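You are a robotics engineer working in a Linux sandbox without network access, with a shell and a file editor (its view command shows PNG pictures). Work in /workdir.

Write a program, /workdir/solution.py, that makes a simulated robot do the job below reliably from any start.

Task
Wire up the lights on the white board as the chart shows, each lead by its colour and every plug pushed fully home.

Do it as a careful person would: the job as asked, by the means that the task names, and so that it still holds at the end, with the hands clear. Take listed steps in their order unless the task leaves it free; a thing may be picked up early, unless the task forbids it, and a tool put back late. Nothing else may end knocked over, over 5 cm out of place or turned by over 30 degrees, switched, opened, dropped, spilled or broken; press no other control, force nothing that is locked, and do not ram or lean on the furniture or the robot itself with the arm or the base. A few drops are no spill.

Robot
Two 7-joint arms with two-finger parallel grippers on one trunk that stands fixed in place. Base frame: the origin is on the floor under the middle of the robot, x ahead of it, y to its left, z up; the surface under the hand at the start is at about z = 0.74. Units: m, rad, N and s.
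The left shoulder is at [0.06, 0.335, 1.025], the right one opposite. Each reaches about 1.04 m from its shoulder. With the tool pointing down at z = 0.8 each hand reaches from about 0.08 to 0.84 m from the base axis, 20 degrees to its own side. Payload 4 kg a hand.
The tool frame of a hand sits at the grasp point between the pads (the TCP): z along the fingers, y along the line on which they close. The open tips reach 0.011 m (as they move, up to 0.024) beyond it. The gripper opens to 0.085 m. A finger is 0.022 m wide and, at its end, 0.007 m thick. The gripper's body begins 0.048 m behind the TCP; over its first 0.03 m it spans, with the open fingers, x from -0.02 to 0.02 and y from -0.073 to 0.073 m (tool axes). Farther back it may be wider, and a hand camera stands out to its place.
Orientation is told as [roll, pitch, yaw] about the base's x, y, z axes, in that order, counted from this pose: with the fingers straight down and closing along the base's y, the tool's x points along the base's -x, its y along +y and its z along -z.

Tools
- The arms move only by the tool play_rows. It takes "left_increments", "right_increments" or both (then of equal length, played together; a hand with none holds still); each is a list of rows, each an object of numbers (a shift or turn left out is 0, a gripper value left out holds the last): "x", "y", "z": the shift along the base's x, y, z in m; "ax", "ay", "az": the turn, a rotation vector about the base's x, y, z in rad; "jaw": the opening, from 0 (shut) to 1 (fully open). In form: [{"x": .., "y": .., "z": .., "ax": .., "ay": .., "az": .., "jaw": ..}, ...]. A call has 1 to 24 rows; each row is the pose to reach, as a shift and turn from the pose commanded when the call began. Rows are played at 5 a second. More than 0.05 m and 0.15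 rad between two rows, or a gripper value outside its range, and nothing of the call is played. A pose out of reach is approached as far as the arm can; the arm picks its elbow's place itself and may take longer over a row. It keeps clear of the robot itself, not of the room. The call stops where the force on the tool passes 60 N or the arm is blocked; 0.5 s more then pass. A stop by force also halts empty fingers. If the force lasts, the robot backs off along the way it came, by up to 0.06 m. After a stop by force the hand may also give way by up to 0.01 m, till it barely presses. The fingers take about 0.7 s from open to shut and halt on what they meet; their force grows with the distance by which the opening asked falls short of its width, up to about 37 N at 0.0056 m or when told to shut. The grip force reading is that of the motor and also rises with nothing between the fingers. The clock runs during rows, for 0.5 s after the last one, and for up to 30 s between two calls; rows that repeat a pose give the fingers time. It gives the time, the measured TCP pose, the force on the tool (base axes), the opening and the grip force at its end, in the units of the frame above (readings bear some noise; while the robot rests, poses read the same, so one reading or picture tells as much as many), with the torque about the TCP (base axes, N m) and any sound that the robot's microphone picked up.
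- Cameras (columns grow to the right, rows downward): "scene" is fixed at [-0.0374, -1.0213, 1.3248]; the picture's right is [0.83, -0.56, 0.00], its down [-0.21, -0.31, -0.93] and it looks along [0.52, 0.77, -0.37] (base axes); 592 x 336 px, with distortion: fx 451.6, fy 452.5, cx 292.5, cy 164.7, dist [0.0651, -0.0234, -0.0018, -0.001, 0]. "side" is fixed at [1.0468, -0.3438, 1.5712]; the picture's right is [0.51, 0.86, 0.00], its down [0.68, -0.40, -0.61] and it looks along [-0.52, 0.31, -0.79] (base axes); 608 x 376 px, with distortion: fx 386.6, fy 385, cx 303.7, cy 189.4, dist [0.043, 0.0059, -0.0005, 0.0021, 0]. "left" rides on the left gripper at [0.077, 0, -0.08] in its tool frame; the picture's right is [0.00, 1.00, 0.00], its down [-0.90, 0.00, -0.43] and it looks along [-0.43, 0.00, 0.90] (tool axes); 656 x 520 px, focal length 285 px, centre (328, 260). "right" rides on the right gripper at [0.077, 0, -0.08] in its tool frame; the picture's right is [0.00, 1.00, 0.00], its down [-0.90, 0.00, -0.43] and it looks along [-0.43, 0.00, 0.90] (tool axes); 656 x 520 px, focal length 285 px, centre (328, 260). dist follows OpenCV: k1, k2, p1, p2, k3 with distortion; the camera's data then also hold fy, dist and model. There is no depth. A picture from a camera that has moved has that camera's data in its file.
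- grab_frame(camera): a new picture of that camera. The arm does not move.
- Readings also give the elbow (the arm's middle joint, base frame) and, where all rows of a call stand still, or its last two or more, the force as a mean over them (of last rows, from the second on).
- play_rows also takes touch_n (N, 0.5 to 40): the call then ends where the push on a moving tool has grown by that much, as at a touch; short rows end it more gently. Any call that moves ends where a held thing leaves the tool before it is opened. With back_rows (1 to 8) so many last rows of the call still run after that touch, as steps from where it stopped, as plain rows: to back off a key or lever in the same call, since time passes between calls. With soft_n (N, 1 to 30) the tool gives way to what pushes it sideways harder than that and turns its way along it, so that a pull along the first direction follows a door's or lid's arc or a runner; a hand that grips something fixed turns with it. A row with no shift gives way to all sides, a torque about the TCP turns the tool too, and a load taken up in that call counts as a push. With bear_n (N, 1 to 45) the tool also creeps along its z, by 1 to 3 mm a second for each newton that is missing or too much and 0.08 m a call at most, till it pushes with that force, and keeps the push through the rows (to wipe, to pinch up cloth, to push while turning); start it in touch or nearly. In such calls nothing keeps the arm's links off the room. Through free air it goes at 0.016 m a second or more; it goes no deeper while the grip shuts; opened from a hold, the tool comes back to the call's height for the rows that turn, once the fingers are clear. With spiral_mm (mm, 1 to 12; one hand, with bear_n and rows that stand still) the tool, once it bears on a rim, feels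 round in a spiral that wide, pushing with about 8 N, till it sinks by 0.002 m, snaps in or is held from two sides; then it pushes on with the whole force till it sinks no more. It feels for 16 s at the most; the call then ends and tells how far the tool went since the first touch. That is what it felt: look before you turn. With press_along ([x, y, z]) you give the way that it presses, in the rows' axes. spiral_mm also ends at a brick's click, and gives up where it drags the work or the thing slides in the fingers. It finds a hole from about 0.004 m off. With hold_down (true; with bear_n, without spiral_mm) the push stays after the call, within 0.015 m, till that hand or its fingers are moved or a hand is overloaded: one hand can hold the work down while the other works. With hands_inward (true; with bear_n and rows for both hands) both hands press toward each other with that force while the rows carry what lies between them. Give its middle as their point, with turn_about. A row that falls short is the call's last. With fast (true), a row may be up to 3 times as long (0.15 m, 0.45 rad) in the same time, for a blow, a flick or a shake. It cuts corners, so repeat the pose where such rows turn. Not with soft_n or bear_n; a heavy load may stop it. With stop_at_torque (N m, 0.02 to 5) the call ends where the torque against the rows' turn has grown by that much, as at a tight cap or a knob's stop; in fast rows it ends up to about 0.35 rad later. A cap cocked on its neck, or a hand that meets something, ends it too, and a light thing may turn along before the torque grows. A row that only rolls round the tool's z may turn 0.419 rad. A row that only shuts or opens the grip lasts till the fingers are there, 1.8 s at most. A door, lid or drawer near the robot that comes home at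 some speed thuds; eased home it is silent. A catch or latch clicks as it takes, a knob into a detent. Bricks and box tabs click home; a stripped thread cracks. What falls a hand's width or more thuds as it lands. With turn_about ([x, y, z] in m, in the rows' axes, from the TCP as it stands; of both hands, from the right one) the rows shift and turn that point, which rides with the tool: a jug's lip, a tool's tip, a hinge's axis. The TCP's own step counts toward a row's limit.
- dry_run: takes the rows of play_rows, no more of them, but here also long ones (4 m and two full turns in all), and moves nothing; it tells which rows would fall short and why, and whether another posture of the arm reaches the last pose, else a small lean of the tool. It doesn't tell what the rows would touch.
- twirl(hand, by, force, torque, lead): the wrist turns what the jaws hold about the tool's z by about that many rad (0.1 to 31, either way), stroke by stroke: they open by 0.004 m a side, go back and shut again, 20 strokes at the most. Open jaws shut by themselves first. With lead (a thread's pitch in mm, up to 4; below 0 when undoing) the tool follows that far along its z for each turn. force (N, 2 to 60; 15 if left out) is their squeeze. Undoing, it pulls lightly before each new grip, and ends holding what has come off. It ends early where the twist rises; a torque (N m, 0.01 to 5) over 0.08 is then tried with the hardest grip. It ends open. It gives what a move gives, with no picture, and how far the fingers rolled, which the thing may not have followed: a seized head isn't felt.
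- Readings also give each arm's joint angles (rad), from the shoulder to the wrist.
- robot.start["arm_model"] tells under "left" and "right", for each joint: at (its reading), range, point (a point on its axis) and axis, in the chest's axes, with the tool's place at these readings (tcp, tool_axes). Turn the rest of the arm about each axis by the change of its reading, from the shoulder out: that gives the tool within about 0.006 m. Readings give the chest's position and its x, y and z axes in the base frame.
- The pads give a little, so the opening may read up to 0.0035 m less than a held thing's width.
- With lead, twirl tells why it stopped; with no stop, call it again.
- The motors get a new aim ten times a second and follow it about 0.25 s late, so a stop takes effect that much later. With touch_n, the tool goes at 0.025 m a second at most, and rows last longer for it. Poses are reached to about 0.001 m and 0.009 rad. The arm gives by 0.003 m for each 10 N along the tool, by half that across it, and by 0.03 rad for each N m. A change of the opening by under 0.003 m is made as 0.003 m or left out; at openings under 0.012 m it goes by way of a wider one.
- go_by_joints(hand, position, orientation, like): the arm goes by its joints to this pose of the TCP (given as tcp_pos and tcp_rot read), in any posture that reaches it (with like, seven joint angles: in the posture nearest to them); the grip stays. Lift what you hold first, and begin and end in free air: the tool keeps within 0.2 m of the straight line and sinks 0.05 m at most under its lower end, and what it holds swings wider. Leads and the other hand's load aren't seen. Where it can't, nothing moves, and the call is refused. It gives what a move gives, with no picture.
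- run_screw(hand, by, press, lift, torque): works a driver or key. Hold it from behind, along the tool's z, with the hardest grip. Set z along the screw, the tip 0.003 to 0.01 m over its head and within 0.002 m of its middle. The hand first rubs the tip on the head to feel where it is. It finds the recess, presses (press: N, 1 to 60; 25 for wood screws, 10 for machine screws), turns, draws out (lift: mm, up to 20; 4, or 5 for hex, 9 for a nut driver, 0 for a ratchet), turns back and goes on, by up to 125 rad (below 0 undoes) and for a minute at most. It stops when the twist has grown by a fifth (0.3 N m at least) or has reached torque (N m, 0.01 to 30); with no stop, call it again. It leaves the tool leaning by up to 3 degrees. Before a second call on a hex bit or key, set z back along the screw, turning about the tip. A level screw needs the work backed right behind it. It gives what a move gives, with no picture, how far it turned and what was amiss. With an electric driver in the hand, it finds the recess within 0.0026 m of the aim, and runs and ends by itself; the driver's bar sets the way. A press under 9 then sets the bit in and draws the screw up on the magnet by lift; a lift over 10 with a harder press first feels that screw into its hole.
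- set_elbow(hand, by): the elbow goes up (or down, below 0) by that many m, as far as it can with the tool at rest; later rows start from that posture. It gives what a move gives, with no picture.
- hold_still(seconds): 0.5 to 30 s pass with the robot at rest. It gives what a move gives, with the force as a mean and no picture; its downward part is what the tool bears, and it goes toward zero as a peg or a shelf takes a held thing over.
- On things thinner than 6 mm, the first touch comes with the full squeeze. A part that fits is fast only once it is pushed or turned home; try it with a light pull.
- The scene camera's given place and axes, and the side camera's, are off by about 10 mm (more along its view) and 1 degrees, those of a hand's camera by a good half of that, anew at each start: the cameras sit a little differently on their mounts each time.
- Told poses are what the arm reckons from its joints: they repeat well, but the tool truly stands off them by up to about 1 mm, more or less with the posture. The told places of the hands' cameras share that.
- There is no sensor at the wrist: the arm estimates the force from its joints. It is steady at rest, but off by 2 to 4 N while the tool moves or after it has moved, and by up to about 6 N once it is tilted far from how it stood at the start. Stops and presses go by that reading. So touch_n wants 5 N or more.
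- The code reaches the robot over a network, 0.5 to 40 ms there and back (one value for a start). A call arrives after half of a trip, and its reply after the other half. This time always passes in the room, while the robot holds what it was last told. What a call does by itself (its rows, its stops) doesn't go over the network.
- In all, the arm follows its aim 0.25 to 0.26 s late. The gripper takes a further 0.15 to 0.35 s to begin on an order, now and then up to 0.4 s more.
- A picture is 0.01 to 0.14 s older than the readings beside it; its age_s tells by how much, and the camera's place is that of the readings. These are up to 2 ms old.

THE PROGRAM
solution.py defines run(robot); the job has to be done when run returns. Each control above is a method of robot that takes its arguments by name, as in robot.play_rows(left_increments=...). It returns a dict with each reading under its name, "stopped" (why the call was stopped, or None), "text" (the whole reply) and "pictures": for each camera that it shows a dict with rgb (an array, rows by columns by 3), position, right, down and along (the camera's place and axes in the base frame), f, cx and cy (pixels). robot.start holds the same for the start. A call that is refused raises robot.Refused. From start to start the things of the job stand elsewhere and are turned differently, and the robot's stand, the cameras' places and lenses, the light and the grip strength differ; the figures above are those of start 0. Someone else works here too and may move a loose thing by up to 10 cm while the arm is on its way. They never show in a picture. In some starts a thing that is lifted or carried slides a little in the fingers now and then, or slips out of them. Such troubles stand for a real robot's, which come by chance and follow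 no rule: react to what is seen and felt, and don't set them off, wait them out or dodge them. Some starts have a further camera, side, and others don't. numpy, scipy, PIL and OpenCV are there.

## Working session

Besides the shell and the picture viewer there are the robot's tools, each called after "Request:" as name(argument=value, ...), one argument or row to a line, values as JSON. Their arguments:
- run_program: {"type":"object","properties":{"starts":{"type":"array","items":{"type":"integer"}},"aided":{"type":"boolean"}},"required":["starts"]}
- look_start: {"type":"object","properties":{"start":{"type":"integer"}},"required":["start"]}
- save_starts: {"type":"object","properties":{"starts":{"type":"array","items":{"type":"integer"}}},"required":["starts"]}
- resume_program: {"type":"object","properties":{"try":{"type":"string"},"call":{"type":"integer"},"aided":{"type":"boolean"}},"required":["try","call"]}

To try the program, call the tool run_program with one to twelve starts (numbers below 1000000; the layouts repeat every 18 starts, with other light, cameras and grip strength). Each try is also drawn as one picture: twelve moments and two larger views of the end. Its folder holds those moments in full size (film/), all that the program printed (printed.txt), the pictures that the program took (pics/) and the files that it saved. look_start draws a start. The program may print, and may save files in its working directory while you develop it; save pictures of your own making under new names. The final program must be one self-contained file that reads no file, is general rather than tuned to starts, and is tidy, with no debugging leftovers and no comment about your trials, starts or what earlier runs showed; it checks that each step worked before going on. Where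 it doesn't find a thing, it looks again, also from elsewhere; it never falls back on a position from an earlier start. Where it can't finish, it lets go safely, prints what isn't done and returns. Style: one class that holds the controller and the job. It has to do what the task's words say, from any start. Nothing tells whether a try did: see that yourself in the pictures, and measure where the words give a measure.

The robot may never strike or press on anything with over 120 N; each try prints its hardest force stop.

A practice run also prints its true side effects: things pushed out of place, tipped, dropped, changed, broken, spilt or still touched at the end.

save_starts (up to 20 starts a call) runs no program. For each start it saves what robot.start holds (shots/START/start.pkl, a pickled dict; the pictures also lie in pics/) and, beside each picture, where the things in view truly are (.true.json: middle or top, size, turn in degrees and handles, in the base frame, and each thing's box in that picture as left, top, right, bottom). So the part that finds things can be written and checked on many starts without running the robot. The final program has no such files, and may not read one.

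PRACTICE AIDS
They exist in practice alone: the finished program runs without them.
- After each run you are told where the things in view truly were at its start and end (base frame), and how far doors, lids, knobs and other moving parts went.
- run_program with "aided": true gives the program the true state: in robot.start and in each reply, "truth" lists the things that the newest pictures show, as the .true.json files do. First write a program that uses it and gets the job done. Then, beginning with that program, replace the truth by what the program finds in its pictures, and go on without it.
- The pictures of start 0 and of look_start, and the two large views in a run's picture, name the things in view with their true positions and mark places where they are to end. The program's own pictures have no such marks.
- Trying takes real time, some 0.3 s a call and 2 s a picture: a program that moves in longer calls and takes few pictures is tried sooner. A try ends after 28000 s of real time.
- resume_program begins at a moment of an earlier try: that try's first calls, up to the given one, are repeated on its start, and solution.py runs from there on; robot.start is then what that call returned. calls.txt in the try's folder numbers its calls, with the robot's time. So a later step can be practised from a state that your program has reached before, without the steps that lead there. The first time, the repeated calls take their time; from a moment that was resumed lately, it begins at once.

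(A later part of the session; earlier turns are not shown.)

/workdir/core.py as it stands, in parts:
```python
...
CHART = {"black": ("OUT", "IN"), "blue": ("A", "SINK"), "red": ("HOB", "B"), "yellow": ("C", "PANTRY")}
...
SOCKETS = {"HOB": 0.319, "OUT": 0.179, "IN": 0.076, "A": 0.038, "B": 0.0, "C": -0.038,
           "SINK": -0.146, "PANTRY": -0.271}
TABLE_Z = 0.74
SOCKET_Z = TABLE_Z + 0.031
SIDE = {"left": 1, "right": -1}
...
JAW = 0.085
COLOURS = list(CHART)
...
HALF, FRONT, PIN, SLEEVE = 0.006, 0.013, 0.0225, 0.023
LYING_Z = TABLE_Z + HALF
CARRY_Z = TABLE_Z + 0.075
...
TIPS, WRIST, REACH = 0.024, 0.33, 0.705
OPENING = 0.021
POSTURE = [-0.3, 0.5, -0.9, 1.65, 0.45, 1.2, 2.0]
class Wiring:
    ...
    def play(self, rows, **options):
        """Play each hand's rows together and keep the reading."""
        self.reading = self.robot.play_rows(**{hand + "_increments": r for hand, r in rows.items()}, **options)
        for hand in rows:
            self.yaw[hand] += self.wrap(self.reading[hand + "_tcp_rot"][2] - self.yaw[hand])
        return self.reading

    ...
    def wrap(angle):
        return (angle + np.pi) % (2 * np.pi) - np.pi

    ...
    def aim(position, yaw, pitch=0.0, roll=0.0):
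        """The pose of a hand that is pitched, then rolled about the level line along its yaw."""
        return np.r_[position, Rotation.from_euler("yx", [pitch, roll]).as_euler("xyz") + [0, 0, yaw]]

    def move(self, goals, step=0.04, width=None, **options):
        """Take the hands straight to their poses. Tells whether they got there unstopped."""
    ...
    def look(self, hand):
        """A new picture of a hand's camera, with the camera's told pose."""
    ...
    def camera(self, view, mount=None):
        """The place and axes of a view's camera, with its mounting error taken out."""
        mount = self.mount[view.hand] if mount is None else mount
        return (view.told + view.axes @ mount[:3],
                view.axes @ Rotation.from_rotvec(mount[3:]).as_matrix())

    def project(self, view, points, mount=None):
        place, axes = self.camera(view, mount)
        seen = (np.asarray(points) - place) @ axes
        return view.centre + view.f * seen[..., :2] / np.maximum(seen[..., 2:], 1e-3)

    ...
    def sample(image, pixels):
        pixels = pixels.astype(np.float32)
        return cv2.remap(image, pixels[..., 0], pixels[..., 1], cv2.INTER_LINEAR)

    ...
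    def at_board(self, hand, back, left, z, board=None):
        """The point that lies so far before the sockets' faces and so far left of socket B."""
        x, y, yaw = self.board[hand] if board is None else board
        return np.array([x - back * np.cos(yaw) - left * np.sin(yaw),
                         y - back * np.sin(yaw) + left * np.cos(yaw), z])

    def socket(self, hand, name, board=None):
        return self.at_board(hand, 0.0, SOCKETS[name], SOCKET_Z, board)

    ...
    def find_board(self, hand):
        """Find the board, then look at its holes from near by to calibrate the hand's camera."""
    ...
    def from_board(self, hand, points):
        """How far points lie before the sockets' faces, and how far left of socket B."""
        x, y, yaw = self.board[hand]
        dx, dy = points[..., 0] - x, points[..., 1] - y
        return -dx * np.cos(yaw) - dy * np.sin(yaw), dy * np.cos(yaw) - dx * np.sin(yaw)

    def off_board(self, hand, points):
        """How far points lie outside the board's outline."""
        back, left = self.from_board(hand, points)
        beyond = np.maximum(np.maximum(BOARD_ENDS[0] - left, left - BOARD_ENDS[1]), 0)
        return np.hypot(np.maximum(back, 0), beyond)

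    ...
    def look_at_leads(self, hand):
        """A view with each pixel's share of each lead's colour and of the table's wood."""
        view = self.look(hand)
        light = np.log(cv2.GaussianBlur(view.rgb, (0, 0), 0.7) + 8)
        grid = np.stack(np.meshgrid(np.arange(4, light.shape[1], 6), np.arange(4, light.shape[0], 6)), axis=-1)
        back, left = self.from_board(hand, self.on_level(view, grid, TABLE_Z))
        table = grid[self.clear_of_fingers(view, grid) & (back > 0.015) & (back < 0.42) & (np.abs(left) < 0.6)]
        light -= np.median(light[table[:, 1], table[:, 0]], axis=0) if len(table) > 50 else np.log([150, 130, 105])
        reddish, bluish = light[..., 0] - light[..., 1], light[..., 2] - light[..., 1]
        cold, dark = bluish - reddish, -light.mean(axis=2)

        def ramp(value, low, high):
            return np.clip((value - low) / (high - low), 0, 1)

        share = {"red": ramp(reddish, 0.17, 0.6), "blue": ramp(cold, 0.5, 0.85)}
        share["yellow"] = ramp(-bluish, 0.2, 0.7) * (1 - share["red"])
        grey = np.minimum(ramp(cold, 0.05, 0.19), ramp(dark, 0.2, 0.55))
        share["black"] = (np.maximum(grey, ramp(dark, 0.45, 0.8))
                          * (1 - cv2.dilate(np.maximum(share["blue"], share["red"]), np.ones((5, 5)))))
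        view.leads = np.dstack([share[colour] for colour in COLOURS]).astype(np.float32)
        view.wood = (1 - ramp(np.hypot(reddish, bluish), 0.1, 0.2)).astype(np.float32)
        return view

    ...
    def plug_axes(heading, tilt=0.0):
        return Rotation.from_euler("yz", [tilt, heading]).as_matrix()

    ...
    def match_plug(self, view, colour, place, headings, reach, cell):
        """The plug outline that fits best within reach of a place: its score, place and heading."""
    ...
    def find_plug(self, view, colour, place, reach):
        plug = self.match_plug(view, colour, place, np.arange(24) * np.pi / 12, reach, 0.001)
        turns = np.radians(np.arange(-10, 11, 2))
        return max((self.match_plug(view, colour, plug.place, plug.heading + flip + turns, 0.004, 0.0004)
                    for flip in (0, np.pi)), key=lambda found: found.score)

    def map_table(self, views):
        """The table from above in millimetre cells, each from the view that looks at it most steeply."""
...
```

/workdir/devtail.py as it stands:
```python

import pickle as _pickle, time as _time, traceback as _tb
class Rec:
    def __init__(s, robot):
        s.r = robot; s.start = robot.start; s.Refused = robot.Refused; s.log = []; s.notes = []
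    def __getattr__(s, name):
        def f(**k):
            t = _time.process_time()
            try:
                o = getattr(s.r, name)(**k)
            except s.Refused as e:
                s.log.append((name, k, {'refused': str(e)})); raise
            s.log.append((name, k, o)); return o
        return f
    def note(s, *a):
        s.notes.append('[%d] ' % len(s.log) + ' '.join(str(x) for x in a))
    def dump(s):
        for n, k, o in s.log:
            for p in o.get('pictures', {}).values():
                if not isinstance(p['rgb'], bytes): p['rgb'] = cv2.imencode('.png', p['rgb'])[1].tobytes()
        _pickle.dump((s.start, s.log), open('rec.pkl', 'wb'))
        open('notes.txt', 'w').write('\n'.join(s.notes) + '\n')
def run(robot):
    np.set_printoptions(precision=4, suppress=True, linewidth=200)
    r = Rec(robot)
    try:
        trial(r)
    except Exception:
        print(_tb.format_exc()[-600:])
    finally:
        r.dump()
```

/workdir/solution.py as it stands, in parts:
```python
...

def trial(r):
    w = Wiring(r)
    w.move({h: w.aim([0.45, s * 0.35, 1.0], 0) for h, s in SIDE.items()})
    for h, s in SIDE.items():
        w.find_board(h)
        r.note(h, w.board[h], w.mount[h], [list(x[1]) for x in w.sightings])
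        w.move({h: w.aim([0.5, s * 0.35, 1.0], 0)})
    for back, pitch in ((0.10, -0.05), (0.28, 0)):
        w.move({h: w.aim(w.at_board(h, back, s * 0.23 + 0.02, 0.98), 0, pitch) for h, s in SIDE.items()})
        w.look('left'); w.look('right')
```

View /workdir/v/m.png

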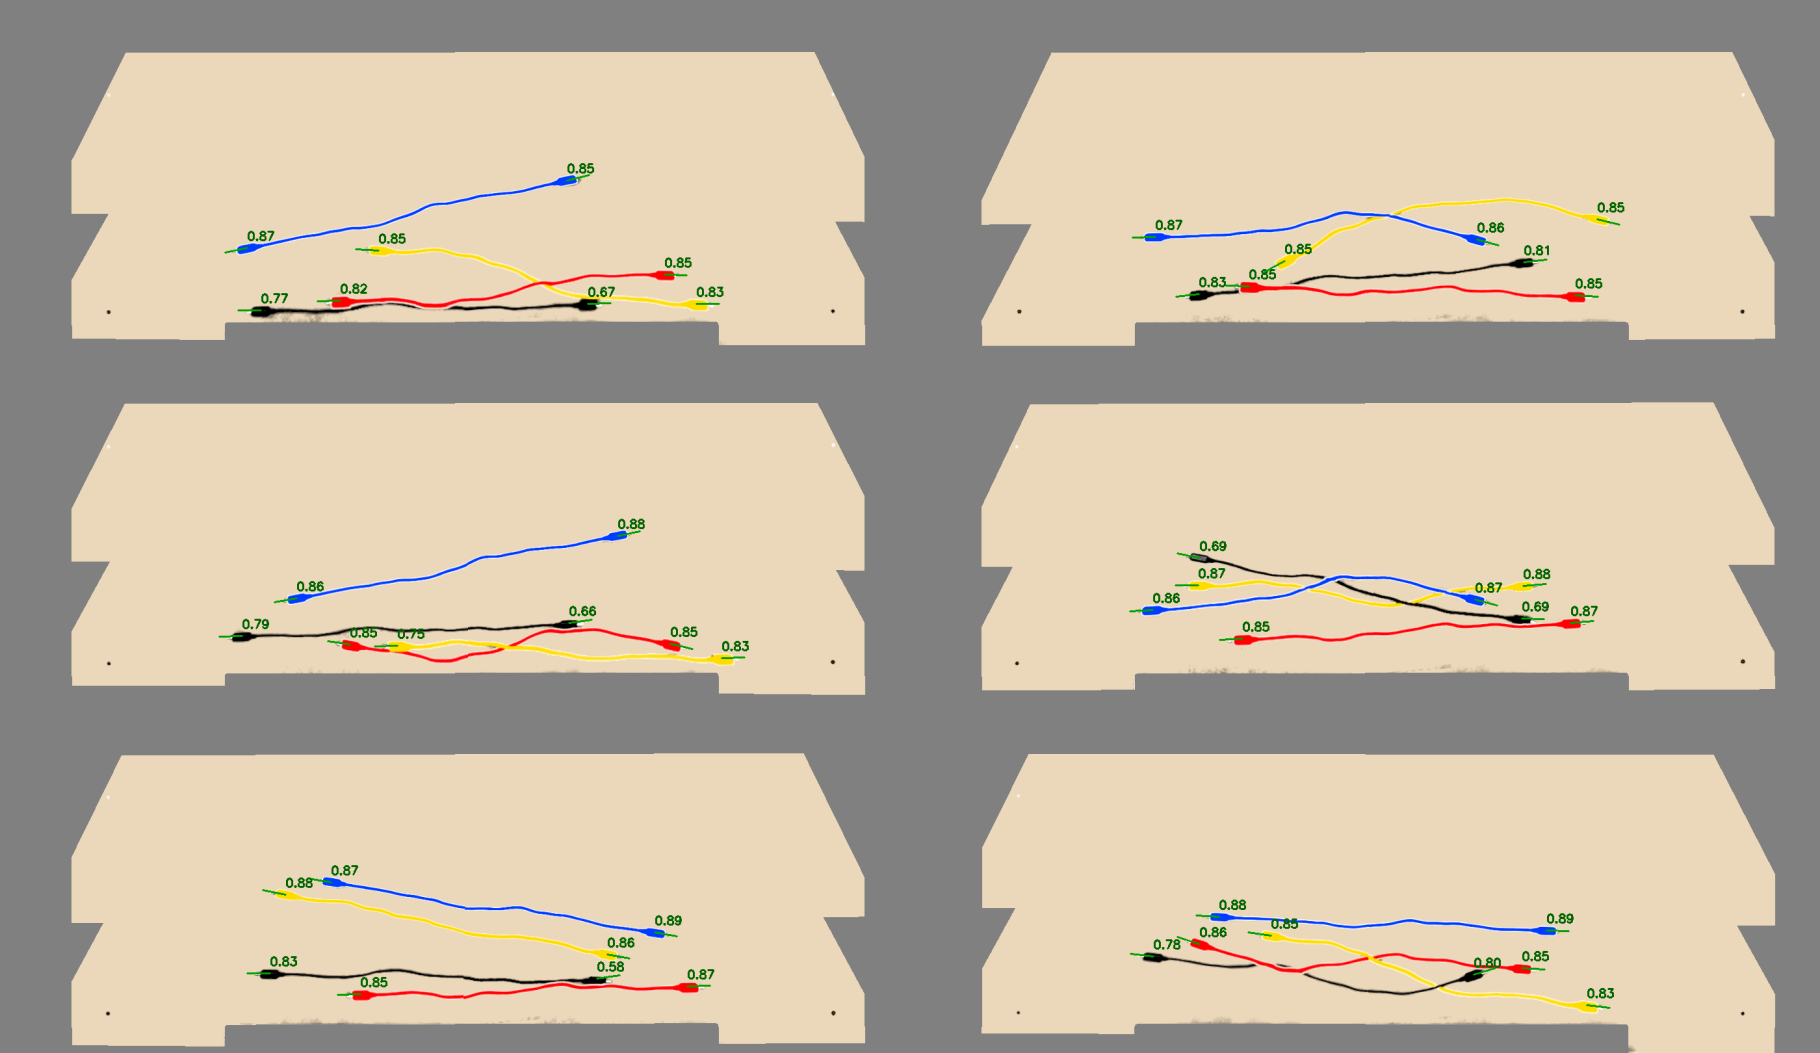

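```bash
cd /workdir && python - <<'E'
s=open('core.py').read()
s=s.replace('''                          * (1 - cv2.dilate(np.maximum(share["blue"], share["red"]), np.ones((5, 5)))))
''','''                          * (1 - cv2.dilate(share["blue"], np.ones((5, 5)))) * (1 - ramp(reddish, 0.15, 0.35)))
''')
s+='''
    def survey(self):
        """Map the table from four views. Plugs that sit in their sockets are left out."""
        views = []
        for back, pitch in ((0.1, -0.05), (0.28, 0.0)):
            self.move({hand: self.aim(self.at_board(hand, back, side * 0.23 + 0.02, TABLE_Z + 0.24), 0.0, pitch)
                       for hand, side in SIDE.items()})
            views += [self.look_at_leads(hand) for hand in SIDE]
        table = self.map_table(views)
        for colour, names in CHART.items():
            taken = [self.socket("left", name) for name in names if name in self.seated]
            loose = [plug for plug in table.plugs[colour]
                     if all(np.linalg.norm((plug.place - place)[:2]) > 0.025 for place in taken)]
            table.plugs[colour] = sorted(loose[:2 - len(taken)], key=lambda plug: -plug.place[1])
        return table

    def is_bare(self, view, plug, lowest):
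        """Whether the strips beside a plug, where the fingers come down, are free of other leads."""
        along, across = np.meshgrid(np.arange(-0.016, 0.011, 0.001), np.arange(lowest, 0.019, 0.001))
        strips = np.concatenate([np.dstack([along, sign * across, 0 * along - 0.003]) for sign in (1, -1)])
        shares = self.sample(view.leads, self.project(view, plug.place + strips @ self.plug_axes(plug.heading).T))
        return (shares.max(axis=2) > 0.6).sum() < 12

    # ---------------------------------------------------------------- handling

    def strain(self, hand, place, yaw, pitch=0.0, roll=0.0):
        """How far the wrist stands beyond its easy reach when the hand holds a plug so."""
        wrist = place + Rotation.from_euler("yxz", [pitch, roll, yaw]).apply([0.0, 0.0, WRIST])
        return max(np.linalg.norm(wrist - [0.06, SIDE[hand] * 0.335, 1.025]) - REACH, 0.0)

    def lean(self, hand, place, yaw, pitches=np.arange(9) * -0.05, shy=False):
        """The least pitch and roll that bring a place within reach and, if shy, the knuckles off the board."""
        gap = self.off_board(hand, place)

        def cost(tilt):
            toward = np.sin(yaw - self.board[hand][2])
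            knuckle = (0.047 * abs(toward) + 0.02 * abs(np.cos(yaw)) - 0.07 * (-toward * tilt[1]) - gap) if shy else 0
            return np.hypot(*tilt) + 30 * (self.strain(hand, place, yaw, *tilt) + max(knuckle, 0))

        return min(((pitch, roll) for pitch in pitches for roll in np.arange(-7, 8) * 0.05), key=cost)

    def yaw_for(self, hand, heading):
        """The yaw, among those that the wrist allows, that comes nearest to a heading."""
        side = SIDE[hand]
        return side * np.clip((side * heading + 0.9) % (2 * np.pi) - 0.9, -0.45, 4.7)

    def holding(self, hand, place, yaw, roll=0.0):
        """The hand's pose that brings its plug to this place."""
        grip = self.grip[hand]
        pose = self.aim(place, yaw, grip.pitch, roll)
        pose[:3] -= Rotation.from_euler("xyz", pose[3:]).apply(grip.offset)
        return pose

    def held_place(self, hand):
        pose = self.pose(hand)
        return pose[:3] + Rotation.from_euler("xyz", pose[3:]).apply(self.grip[hand].offset)

    def shift(self, hand, way, rows=1, **options):
        """Move the hand's aim along a way, whatever it lags behind."""
        return self.play({hand: [dict(zip("xyz", map(float, np.asarray(way) * (i + 1) / rows))) for i in range(rows)]},
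                         **options)

    def set_jaws(self, hands, width):
        self.play({hand: [{"jaw": width / JAW}] * 2 for hand in hands})

    def holds_plug(self, hand):
        return 0.0105 < self.reading[hand + "_width"] < 0.0135

    def release(self, hands):
        """Open the fingers a little, draw them straight back and rise."""
        self.set_jaws(hands, OPENING)
        goals = {hand: self.pose(hand) for hand in hands}
        for hand, pose in goals.items():
            self.grip.pop(hand, None)
            pose[:3] += Rotation.from_euler("xyz", pose[3:]).apply([0.0, 0.0, 0.025])
        self.move(goals)
        for pose in goals.values():
            pose[2] = max(pose[2], TABLE_Z + 0.115)
        self.move(goals)

    def over(self, hand, plug):
        """The pose from which the hand's camera has a near view of a lying plug."""
        yaw = self.yaw_for(hand, plug.heading)
        place = np.r_[plug.place[:2], CARRY_Z] + self.plug_axes(yaw)[:, 0] * 0.02
        pose = self.aim(place, yaw, *self.lean(hand, place, yaw))
        pose[:3] += Rotation.from_euler("xyz", pose[3:]).apply([0.0, 0.0, 0.03])
        return pose

    def close_on(self, hand, plug, pitch, roll, clearance):
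        """Lower the fingers beside a plug, the tips so far over its underside, and shut them."""
        yaw = self.yaw_for(hand, plug.heading)
        pose = self.aim(plug.place - self.plug_axes(plug.heading)[:, 0] * 0.003, yaw, pitch, roll)
        up = Rotation.from_euler("xyz", pose[3:]).apply([0.0, 0.0, 1.0])
        rise = clearance - HALF + 0.011 * np.sin(abs(pitch)) + 0.017 * np.sin(abs(roll))
        pose[:3] += up * (TIPS + rise / up[2])
        for height in (0.035, 0.016):
            if not self.move({hand: pose + np.r_[up * height, 0, 0, 0]}, width=OPENING):
                return False
        self.move({hand: pose}, step=0.0025, touch_n=8)
        if np.linalg.norm(self.pose(hand)[:3] - pose[:3]) > 0.005:
            return False
        self.set_jaws([hand], 0.0)
        pose = self.pose(hand)
        offset = Rotation.from_euler("xyz", pose[3:]).inv().apply(plug.place - pose[:3]) * [1, 0, 1]
        self.grip[hand] = SimpleNamespace(colour=plug.colour, offset=offset, pitch=pitch, roll=roll)
        self.robot.note("grip", hand, plug.colour, offset, pitch, roll, clearance, self.reading[hand + "_width"])
        return self.holds_plug(hand)

    def take(self, hand, plug, pitch):
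        """Grip a lying plug that the hand stands over. Tells whether it is held."""
        for _ in range(3):
            view = self.look_at_leads(hand)
            seen = self.find_plug(view, plug.colour, plug.place, 0.025)
            self.robot.note("near", hand, seen.colour, round(seen.score, 2), seen.place, round(seen.heading, 2), seen.place - plug.place)
            if seen.score < 0.5:
                return False
            if np.linalg.norm(seen.place - plug.place) < 0.012 and abs(self.wrap(seen.heading - plug.heading)) < 0.5:
                tilt = self.lean(hand, seen.place, self.yaw_for(hand, seen.heading), [pitch], shy=True)
                if self.close_on(hand, seen, *tilt, 0.0015 if self.is_bare(view, seen, 0.0095) else 0.005):
                    return True
                self.release([hand])
            plug = seen
            self.move({hand: self.over(hand, plug)})
        return False

    def pick(self, plugs, pitches):
        """Grip each hand's plug and lift them together. Tells whether all are held."""
        self.move({hand: self.over(hand, plug) for hand, plug in plugs.items()}, width=OPENING)
        for hand, plug in plugs.items():
            if not self.take(hand, plug, pitches[hand]):
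                if self.grip:
                    self.release(list(self.grip))
                return False
        self.peek()
        self.carry({hand: self.pose(hand) + [0, 0, CARRY_Z - LYING_Z, 0, 0, 0] for hand in plugs}, step=0.02)
        self.peek()
        return True

    def peek(self):
        for hand in self.grip:
            self.look(hand)

    def carry(self, goals, step=0.03):
        """Move the held plugs. A hand whose plug slips out stands back, and the other goes on."""
        for _ in range(3):
            goals = {hand: goal for hand, goal in goals.items() if hand in self.grip}
            arrived = not goals or self.move(goals, step)
            for hand in [hand for hand in self.grip if not self.holds_plug(hand)]:
                self.robot.note("LOST", hand, self.reading[hand + "_width"], self.reading["stopped"])
                self.release([hand])
                self.stand_back(hand)
            if arrived:
                return

    def stand_back(self, hand):
        side = SIDE[hand]
        pose = self.pose(hand)
        self.move({hand: self.aim([min(pose[0], 0.55), side * max(0.4, side * pose[1]), TABLE_Z + 0.2], side * 0.7)})

    def lay(self, targets):
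        """Put the held plugs down, each at its place and with its heading."""
        rolls = {hand: self.lean(hand, place, heading, [self.grip[hand].pitch])[1] if hand in self.grip else 0
                 for hand, (place, heading) in targets.items()}
        for height, step in ((CARRY_Z, 0.03), (LYING_Z + 0.012, 0.02), (LYING_Z + 0.001, 0.004)):
            self.carry({hand: self.holding(hand, np.r_[place[:2], height], heading, rolls[hand])
                        for hand, (place, heading) in targets.items() if hand in self.grip}, step)
        if self.grip:
            self.release(list(self.grip))

    # ---------------------------------------------------------------- plugging

    def socket_lean(self, hand, name):
        return self.lean(hand, self.socket(hand, name), self.board[hand][2])

    def before(self, hand, name, back, z, left=None):
        """The hand's pose that holds its plug's middle so far before a socket, pointing at the board."""
        place = self.at_board(hand, back, SOCKETS[name] if left is None else left, z)
        yaw = self.board[hand][2]
        roll = self.lean(hand, self.socket(hand, name), yaw, [self.grip[hand].pitch])[1]
        return self.holding(hand, place, yaw, roll)

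    def gap(self, hand):
        """How far the held plug's body stands off the sockets' faces."""
        return self.from_board(hand, self.held_place(hand))[0] - FRONT

    def push_home(self, hand):
        """Push the held plug on in steps, and take the push off again. Tells whether it snapped home."""
        ahead = self.plug_axes(self.board[hand][2])[:, 0]
        start, idle = self.gap(hand), np.array(self.reading[hand + "_contact_force"])
        pushed, snapped = 0.0, False
        for way in (start,) + (0.004,) * 6:
            reply = self.shift(hand, ahead * way, rows=max(round(way / 0.003), 2))
            pushed += way
            force = (idle - reply[hand + "_contact_force"]) @ ahead
            snapped |= "snap" in reply.get("heard", "")
            self.robot.note("push", hand, round(self.gap(hand), 4), round(force, 1), reply.get("heard", ""), reply["stopped"] or "")
            if reply["stopped"] or force > (18 if snapped or self.gap(hand) > 0.0075 else 32):
                break
        gap = self.gap(hand)
        self.shift(hand, -ahead * max(pushed - (start - gap) - 0.001, 0.0), rows=2)
        return snapped or gap < 0.002

    def seat(self, view, name):
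        """How far the plug in a socket stands out, as a view shows it; None where none is seen."""
        colour = next(colour for colour, names in CHART.items() if name in names)
        home = self.at_board(view.hand, FRONT + 0.003, SOCKETS[name], SOCKET_Z)
        plug = self.match_plug(view, colour, home, self.board[view.hand][2] + np.radians([-4, 0, 4]), 0.01, 0.0004)
        back, left = self.from_board(view.hand, plug.place)
        self.robot.note("seat", name, round(plug.score, 2), round(back - FRONT, 4), round(left - SOCKETS[name], 4))
        return back - FRONT if plug.score > 0.4 and abs(left - SOCKETS[name]) < 0.004 else None

    def plug_in(self, hand, name):
        """Push the held plug into a socket and let go; put it down before the board if it will not go in."""
        for back, z in ((0.05, CARRY_Z), (0.036, SOCKET_Z + 0.004), (PIN + 0.005, SOCKET_Z)):
            if hand in self.grip:
                self.carry({hand: self.before(hand, name, back, z)}, step=0.02)
        if hand not in self.grip:
            return
        self.look(hand)
        if self.push_home(hand):
            self.release([hand])
            if self.seat(self.look_at_leads(hand), name) is not None:
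                self.seated.add(name)
        else:
            self.carry({hand: self.before(hand, name, 0.045, SOCKET_Z)}, step=0.01)
            self.lay({hand: (self.at_board(hand, 0.1, SOCKETS[name] + SIDE[hand] * 0.03, LYING_Z), SIDE[hand] * 0.4)})

    # --------------------------------------------------------------------- job

    def park(self, colour, plugs):
        """Lay a lead out straight near the robot, out of the way of the others' loops."""
        if self.pick(plugs, dict.fromkeys(plugs, 0.0)):
            back = min(0.36, self.board["left"][0] - 0.295) - 0.035 * (len(self.parked) % 4)
            middle = -self.board["left"][1]
            self.lay({hand: (self.at_board(hand, back, middle + SIDE[hand] * 0.245, LYING_Z), SIDE[hand] * 1.3)
                      for hand in plugs})
            self.parked.append(colour)

    def wire(self, plugs, names):
        """Take each hand's plug to its socket; the hand that reaches farther across plugs in first."""
        if not self.pick(plugs, {hand: self.socket_lean(hand, names[hand])[0] for hand in plugs}):
            return
        order = sorted(plugs, key=lambda hand: SIDE[hand] * (SOCKETS[names[hand]] - 0.02))
        lefts = {hand: SOCKETS[names[hand]] for hand in order}
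        for hand in order[1:]:
            lefts[hand] = lefts[order[0]] + SIDE[hand] * max(abs(lefts[hand] - lefts[order[0]]), 0.25)
        self.carry({hand: self.before(hand, names[hand], 0.07, CARRY_Z, lefts[hand]) for hand in self.grip})
        for hand in order:
            self.plug_in(hand, names[hand])
            self.stand_back(hand)

    def is_handy(self, plugs, names):
        """Whether the hands can grip these plugs where they lie just as the sockets need it."""
        return all(abs(self.lean(hand, plug.place, self.yaw_for(hand, plug.heading),
                                 [self.socket_lean(hand, names[hand])[0]], shy=True)[1]) < 0.12
                   for hand, plug in plugs.items())

    def wire_one_end(self, colour, plugs):
        """Plug in one end of a lead with the hand that reaches it and its socket best."""
        def cost(choice):
            hand, plug, name = choice
            yaw = self.yaw_for(hand, plug.heading)
            return (10 * self.strain(hand, plug.place, yaw) + 3 * self.strain(hand, self.socket(hand, name), 0.0)
                    + abs(self.wrap(yaw - plug.heading)) * 3 + 0.1 * abs(yaw)
                    + np.linalg.norm(plug.place - self.socket(hand, name)))

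        hand, plug, name = min(((hand, plug, name) for hand in SIDE for plug in plugs
                                for name in CHART[colour] if name not in self.seated), key=cost)
        for other in set(SIDE) - {hand}:
            self.stand_back(other)
        self.wire({hand: plug}, {hand: name})

    def next_step(self, table):
        """Clear the leads away from the board, the top one first; then wire them, the nearest first."""
        def back(colour):
            return min(self.from_board("left", plug.place)[0] for plug in table.plugs[colour])

        loose = [colour for colour in COLOURS if table.plugs[colour]]
        pairs = {colour: dict(zip(SIDE, table.plugs[colour])) for colour in loose
                 if np.ptp([plug.place[1] for plug in table.plugs[colour]]) > 0.3}
        begun = [colour for colour in loose if self.seated & set(CHART[colour])]
        near = [colour for colour in pairs if back(colour) < 0.25 and self.parked.count(colour) < 2]
        if not loose:
            return
        if len(near) > 1 and not begun:
            colour = min(near, key=lambda c: (table.pieces[c], -back(c)))
            return self.park(colour, pairs[colour])
        colour = min(begun or near or loose, key=lambda c: (table.pieces[c] > 1, back(c)))
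        names = dict(zip(SIDE, CHART[colour]))
        if colour not in pairs:
            self.wire_one_end(colour, table.plugs[colour])
        elif colour in self.parked or self.is_handy(pairs[colour], names):
            self.wire(pairs[colour], names)
        else:
            self.park(colour, pairs[colour])

    def get_ready(self):
        """Bring each arm into the posture whose wrist can turn outward, and calibrate its camera."""
        for hand, side in SIDE.items():
            self.reading = self.robot.go_by_joints(hand=hand, position=[0.45, side * 0.33, TABLE_Z + 0.27],
                                                   orientation=[0.0, 0.0, side * 0.6], like=POSTURE)
            self.yaw[hand] = self.reading[hand + "_tcp_rot"][2]
        for hand in SIDE:
            self.find_board(hand)
            self.move({hand: self.pose(hand) + [0, 0, 0.05, 0, 0, 0]})
            self.stand_back(hand)

    def work(self):
        self.get_ready()
        for _ in range(16):
            if len(self.seated) == len(SOCKETS):
                break
            table = self.survey()
            self.robot.note("SURVEY", table.pieces, {c: [round(p.score, 2) for p in P] for c, P in table.plugs.items()}, self.parked, self.seated)
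            self.next_step(table)
        for hand in SIDE:
            self.stand_back(hand)
'''
open('core.py','w').write(s)
open('t_all.py','w').write('''
def trial(r):
    w = Wiring(r)
    w.work()
    print(len(w.seated), 'seated', len(r.log), 'calls')
''')
E
python d5.py | cut -c1-130; cat core.py devtail.py t_all.py > solution.py; python -c "import solution"
```

```text
0 1.0 {'black': 1, 'blue': 1, 'red': 1, 'yellow': 2} bla 0.77 (0.6,-0.1|0) bla 0.67 (-1.2,-0.3|2) blu 0.87 (-0.0,-0.5|-3) blu 0.85
1 0.8 {'black': 2, 'blue': 1, 'red': 1, 'yellow': 2} bla 0.83 (-0.1,0.6|1) bla 0.81 (-0.7,-0.4|1) blu 0.87 (0.1,0.2|2) blu 0.86 (-
3 0.9 {'black': 1, 'blue': 1, 'red': 3, 'yellow': 1} bla 0.79 (0.9,0.4|-1) bla 0.66 (0.5,-1.6|-1) blu 0.88 (-0.1,-0.8|0) blu 0.86 
5 0.7 {'black': 2, 'blue': 1, 'red': 1, 'yellow': 4} bla 0.70 (-1.5,2.5|3) bla 0.69 (0.5,-0.1|0) blu 0.87 (-0.9,2.3|-1) blu 0.86 (
8 0.8 {'black': 1, 'blue': 1, 'red': 1, 'yellow': 1} bla 0.83 (0.0,1.2|3) bla 0.65 (0.4,0.4|-1) blu 0.89 (-0.8,-0.2|2) blu 0.87 (0
11 0.7 {'black': 3, 'blue': 1, 'red': 2, 'yellow': 2} bla 0.79 (-0.1,-0.2|2) bla 0.78 (-0.5,-0.8|-0) blu 0.89 (0.3,-0.2|1) blu 0.8
```

Request:
run_program(
  starts=[0],
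  aided=true,
)

```text
start 0: the program ran to its end; ended at 370 s after 349 calls; force stops 0; side effects: none; picture: runs/008_start0/film.png
truly, at the start (base frame, m): black lead middle [0.657, -0.121, 0.743]; black plug middle [0.653, 0.131, 0.746], turned 40.0 degrees; black plug middle [0.661, -0.372, 0.746], turned -162.0 degrees; blue lead middle [0.514, -0.147, 0.743]; blue plug middle [0.462, 0.1, 0.746], turned -119.0 degrees; blue plug middle [0.566, -0.393, 0.746], turned -125.0 degrees; red lead middle [0.631, -0.001, 0.744]; red plug middle [0.607, 0.249, 0.746], turned 170.0 degrees; red plug middle [0.647, -0.251, 0.746], turned -14.0 degrees; yellow lead middle [0.612, 0.053, 0.743]; yellow plug middle [0.652, 0.299, 0.746], turned -131.0 degrees; yellow plug middle [0.569, -0.193, 0.746], turned -94.0 degrees
truly, at the end (base frame, m): black lead middle [0.542, 0.05, 0.752]; black plug middle [0.672, 0.105, 0.771], turned -92.0 degrees; black plug middle [0.672, 0.002, 0.771], turned 86.0 degrees; blue lead middle [0.545, -0.123, 0.755]; blue plug middle [0.672, -0.036, 0.771], turned -120.0 degrees; blue plug middle [0.672, -0.22, 0.771], turned -143.0 degrees; red lead middle [0.565, 0.088, 0.757]; red plug middle [0.672, 0.245, 0.771], turned 127.0 degrees; red plug middle [0.672, -0.074, 0.771], turned -11.0 degrees; yellow lead middle [0.551, -0.228, 0.753]; yellow plug middle [0.672, -0.112, 0.771], turned -90.0 degrees; yellow plug middle [0.672, -0.345, 0.771], turned 76.0 degrees
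8 seated 349 calls
```

View /workdir/runs/008_start0/film.png

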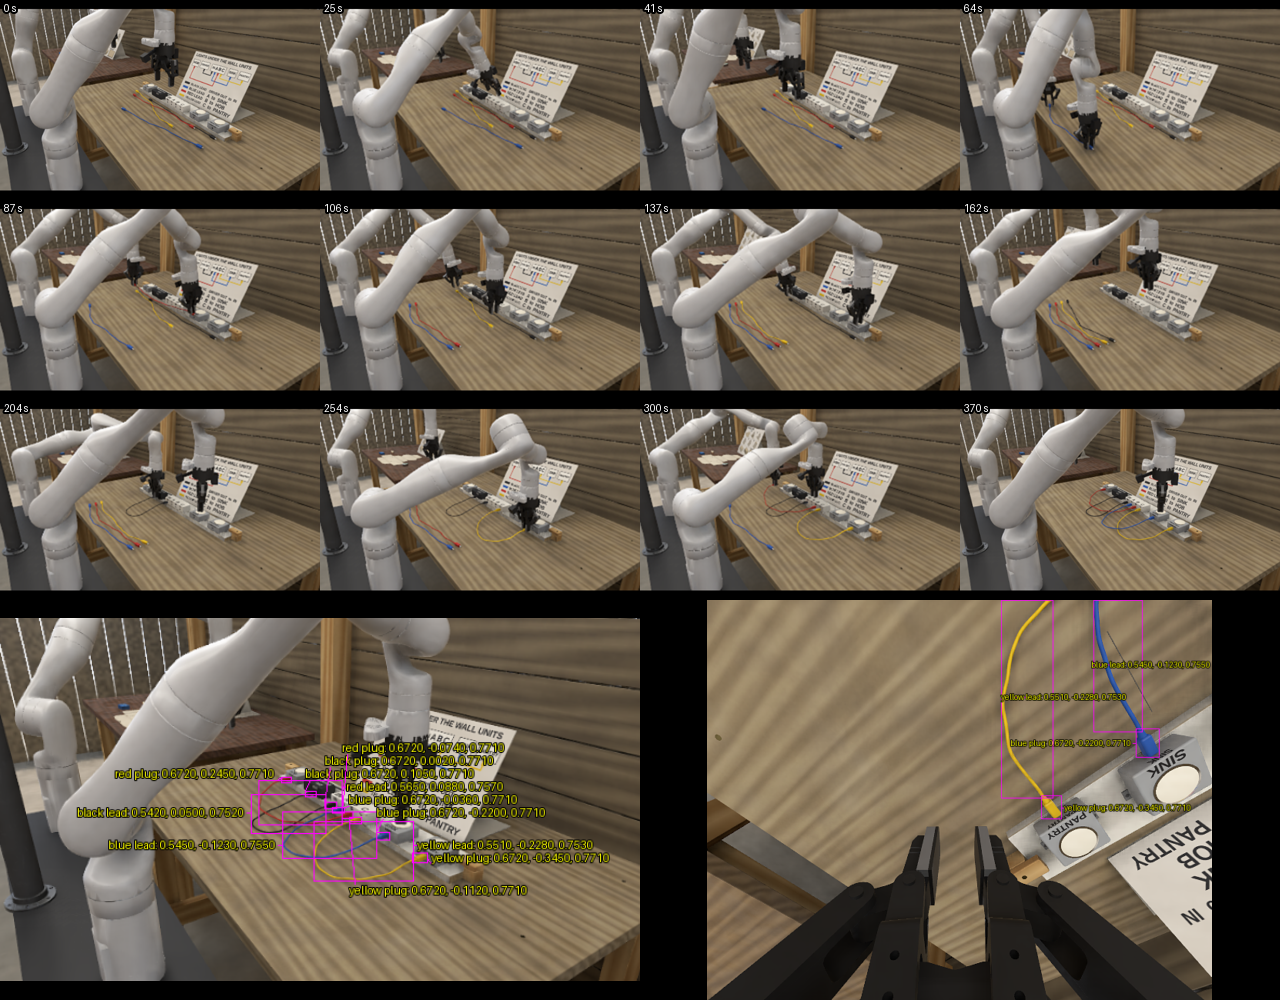

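```bash
cd /workdir; cut -c1-150 runs/008_start0/notes.txt; du -sh runs/008_start0; df -h . | tail -1
```

```text
[40] SURVEY {'black': 1, 'blue': 1, 'red': 1, 'yellow': 2} {'black': [0.67, 0.73], 'blue': [0.85, 0.88], 'red': [0.85, 0.76], 'yellow': [0.83, 0.85]} 
[42] near left blue 0.9 [0.4621 0.0993 0.746 ] 1.76 [0.     0.0014 0.    ]
[46] grip left blue [ 0.0025  0.     -0.0196] 0.0 0.0 0.0015 0.0119
[47] near right blue 0.9 [ 0.5657 -0.3929  0.746 ] -1.38 [0.0002 0.0004 0.    ]
[51] grip right blue [ 0.0035 -0.     -0.019 ] 0.0 0.0 0.0015 0.0119
[68] SURVEY {'black': 1, 'blue': 1, 'red': 1, 'yellow': 2} {'black': [0.63, 0.75], 'blue': [0.88, 0.89], 'red': [0.85, 0.76], 'yellow': [0.83, 0.85]} 
[70] near left red 0.9 [0.6067 0.2481 0.746 ] 1.54 [ 0.     -0.0002  0.    ]
[74] grip left red [ 0.0029  0.     -0.0197] 0.0 0.0 0.0015 0.0119
[75] near right red 0.8 [ 0.6467 -0.2507  0.746 ] -1.54 [-0.0004  0.0006  0.    ]
[79] grip right red [ 0.0022 -0.     -0.0252] 0.0 0.15000000000000002 0.005 0.0123
[96] SURVEY {'black': 1, 'blue': 1, 'red': 1, 'yellow': 1} {'black': [0.69, 0.76], 'blue': [0.88, 0.89], 'red': [0.87, 0.88], 'yellow': [0.83, 0.85]} 
[98] near left yellow 0.85 [0.6517 0.2981 0.746 ] 1.54 [0.     0.0004 0.    ]
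[102] grip left yellow [ 0.0034  0.     -0.0238] 0.0 -0.2 0.0015 0.0129
[103] near right yellow 0.86 [ 0.5685 -0.1921  0.746 ] -1.64 [-0.0014  0.      0.    ]
[107] grip right yellow [ 0.0028 -0.     -0.0195] 0.0 0.0 0.0015 0.0119
[124] SURVEY {'black': 1, 'blue': 1, 'red': 1, 'yellow': 1} {'black': [0.8, 0.76], 'blue': [0.88, 0.89], 'red': [0.87, 0.88], 'yellow': [0.84, 0.85]} 
[126] near left black 0.77 [0.6523 0.1313 0.746 ] 1.61 [0.    0.001 0.   ]
[130] grip left black [ 0.0032  0.     -0.0239] 0.0 -0.25 0.0015 0.0129
[131] near right black 0.62 [ 0.6621 -0.3725  0.746 ] -1.54 [0.0004 0.0002 0.    ]
[135] grip right black [ 0.0029  0.     -0.0253] 0.0 0.35000000000000003 0.0015 0.0133
[152] SURVEY {'black': 1, 'blue': 1, 'red': 1, 'yellow': 1} {'black': [0.76, 0.81], 'blue': [0.88, 0.9], 'red': [0.87, 0.88], 'yellow': [0.84, 0.85]} 
[154] near left black 0.88 [0.4289 0.2447 0.746 ] 1.34 [0.     0.0004 0.    ]
[158] grip left black [ 0.0029 -0.     -0.0202] -0.0 0.0 0.0015 0.0119
[159] near right black 0.83 [ 0.4281 -0.2465  0.746 ] -1.31 [0.     0.0006 0.    ]
[163] grip right black [ 0.0024  0.     -0.0213] -0.05 0.0 0.0015 0.0119
[174] push right 0.0059 11.9  
[175] push right 0.0011 11.1 snap 
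[176] push right 0.0012 19.4  
[181] seat IN 0.81 0.0002 -0.0004
[187] push left 0.005 10.0  
[188] push left 0.0038 14.9  
[189] push left -0.0002 16.6 snap 
[190] push left -0.0001 24.8  
[195] seat OUT 0.56 0.007 0.0
[202] SURVEY {'black': 1, 'blue': 1, 'red': 1, 'yellow': 1} {'black': [], 'blue': [0.89, 0.89], 'red': [0.87, 0.88], 'yellow': [0.85, 0.84]} ['blue', 
[204] near left yellow 0.89 [0.3939 0.2475 0.746 ] 1.31 [0.0006 0.0002 0.    ]
[208] grip left yellow [ 0.0035  0.     -0.0214] -0.15000000000000002 0.0 0.0015 0.0119
[209] near right yellow 0.88 [ 0.3943 -0.2461  0.746 ] -1.27 [-0.0004  0.0006  0.    ]
[213] grip right yellow [ 0.0033  0.     -0.0188] -0.0 0.0 0.0015 0.0119
[224] push left 0.0059 8.0  
[225] push left 0.0046 13.6  
[226] push left 0.0004 12.7 snap 
[227] push left 0.0003 22.1  
[232] seat C 0.85 0.0002 -0.0
[238] push right 0.0047 10.4  
[239] push right -0.0 8.6 snap 
[240] push right -0.0008 16.0  
[241] push right -0.0007 27.0  
[246] seat PANTRY 0.82 0.0002 0.0
[253] SURVEY {'black': 1, 'blue': 1, 'red': 1, 'yellow': 1} {'black': [], 'blue': [0.88, 0.9], 'red': [0.87, 0.88], 'yellow': []} ['blue', 'red', 'yel
[255] near left red 0.89 [0.3597 0.2457 0.746 ] 1.31 [0.     0.0004 0.    ]
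[259] grip left red [ 0.0026  0.     -0.0197] -0.0 0.0 0.0015 0.0119
[260] near right red 0.9 [ 0.3593 -0.2467  0.746 ] -1.38 [0. 0. 0.]
[264] grip right red [ 0.0026 -0.     -0.0196] -0.0 0.0 0.0015 0.0119
[275] push right 0.0051 9.3  
[276] push right 0.0002 6.8 snap 
[277] push right 0.0002 16.3  
[278] push right 0.0002 24.3  
[283] seat B 0.88 0.0006 0.0
[289] push left 0.0048 11.4  
[290] push left 0.0001 8.8 snap 
[291] push left 0.0001 16.6  
[292] push left 0.0001 25.9  
[297] seat HOB 0.84 0.0002 -0.0004
[304] SURVEY {'black': 4, 'blue': 1, 'red': 2, 'yellow': 1} {'black': [], 'blue': [0.88, 0.9], 'red': [], 'yellow': []} ['blue', 'red', 'yellow', 'bla
[306] near left blue 0.9 [0.3237 0.2457 0.746 ] 1.27 [-0.0004  0.      0.    ]
[310] grip left blue [ 0.0031  0.     -0.0212] -0.1 0.0 0.0015 0.0119
[311] near right blue 0.87 [ 0.3257 -0.2465  0.746 ] -1.34 [0. 0. 0.]
[315] grip right blue [ 0.0024  0.     -0.0194] -0.0 0.0 0.0015 0.0119
[326] push left 0.0049 13.3  
[327] push left 0.0005 11.6 snap 
[328] push left 0.0005 19.5  
[333] seat A 0.89 0.0006 -0.0
[339] push right 0.0053 11.6  
[340] push right 0.0007 9.2 snap 
[341] push right 0.0007 18.6  
[346] seat SINK 0.87 0.0002 -0.0004
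101M	runs/008_start0
/dev/vda        252G  2.1G   80G   3% /
```

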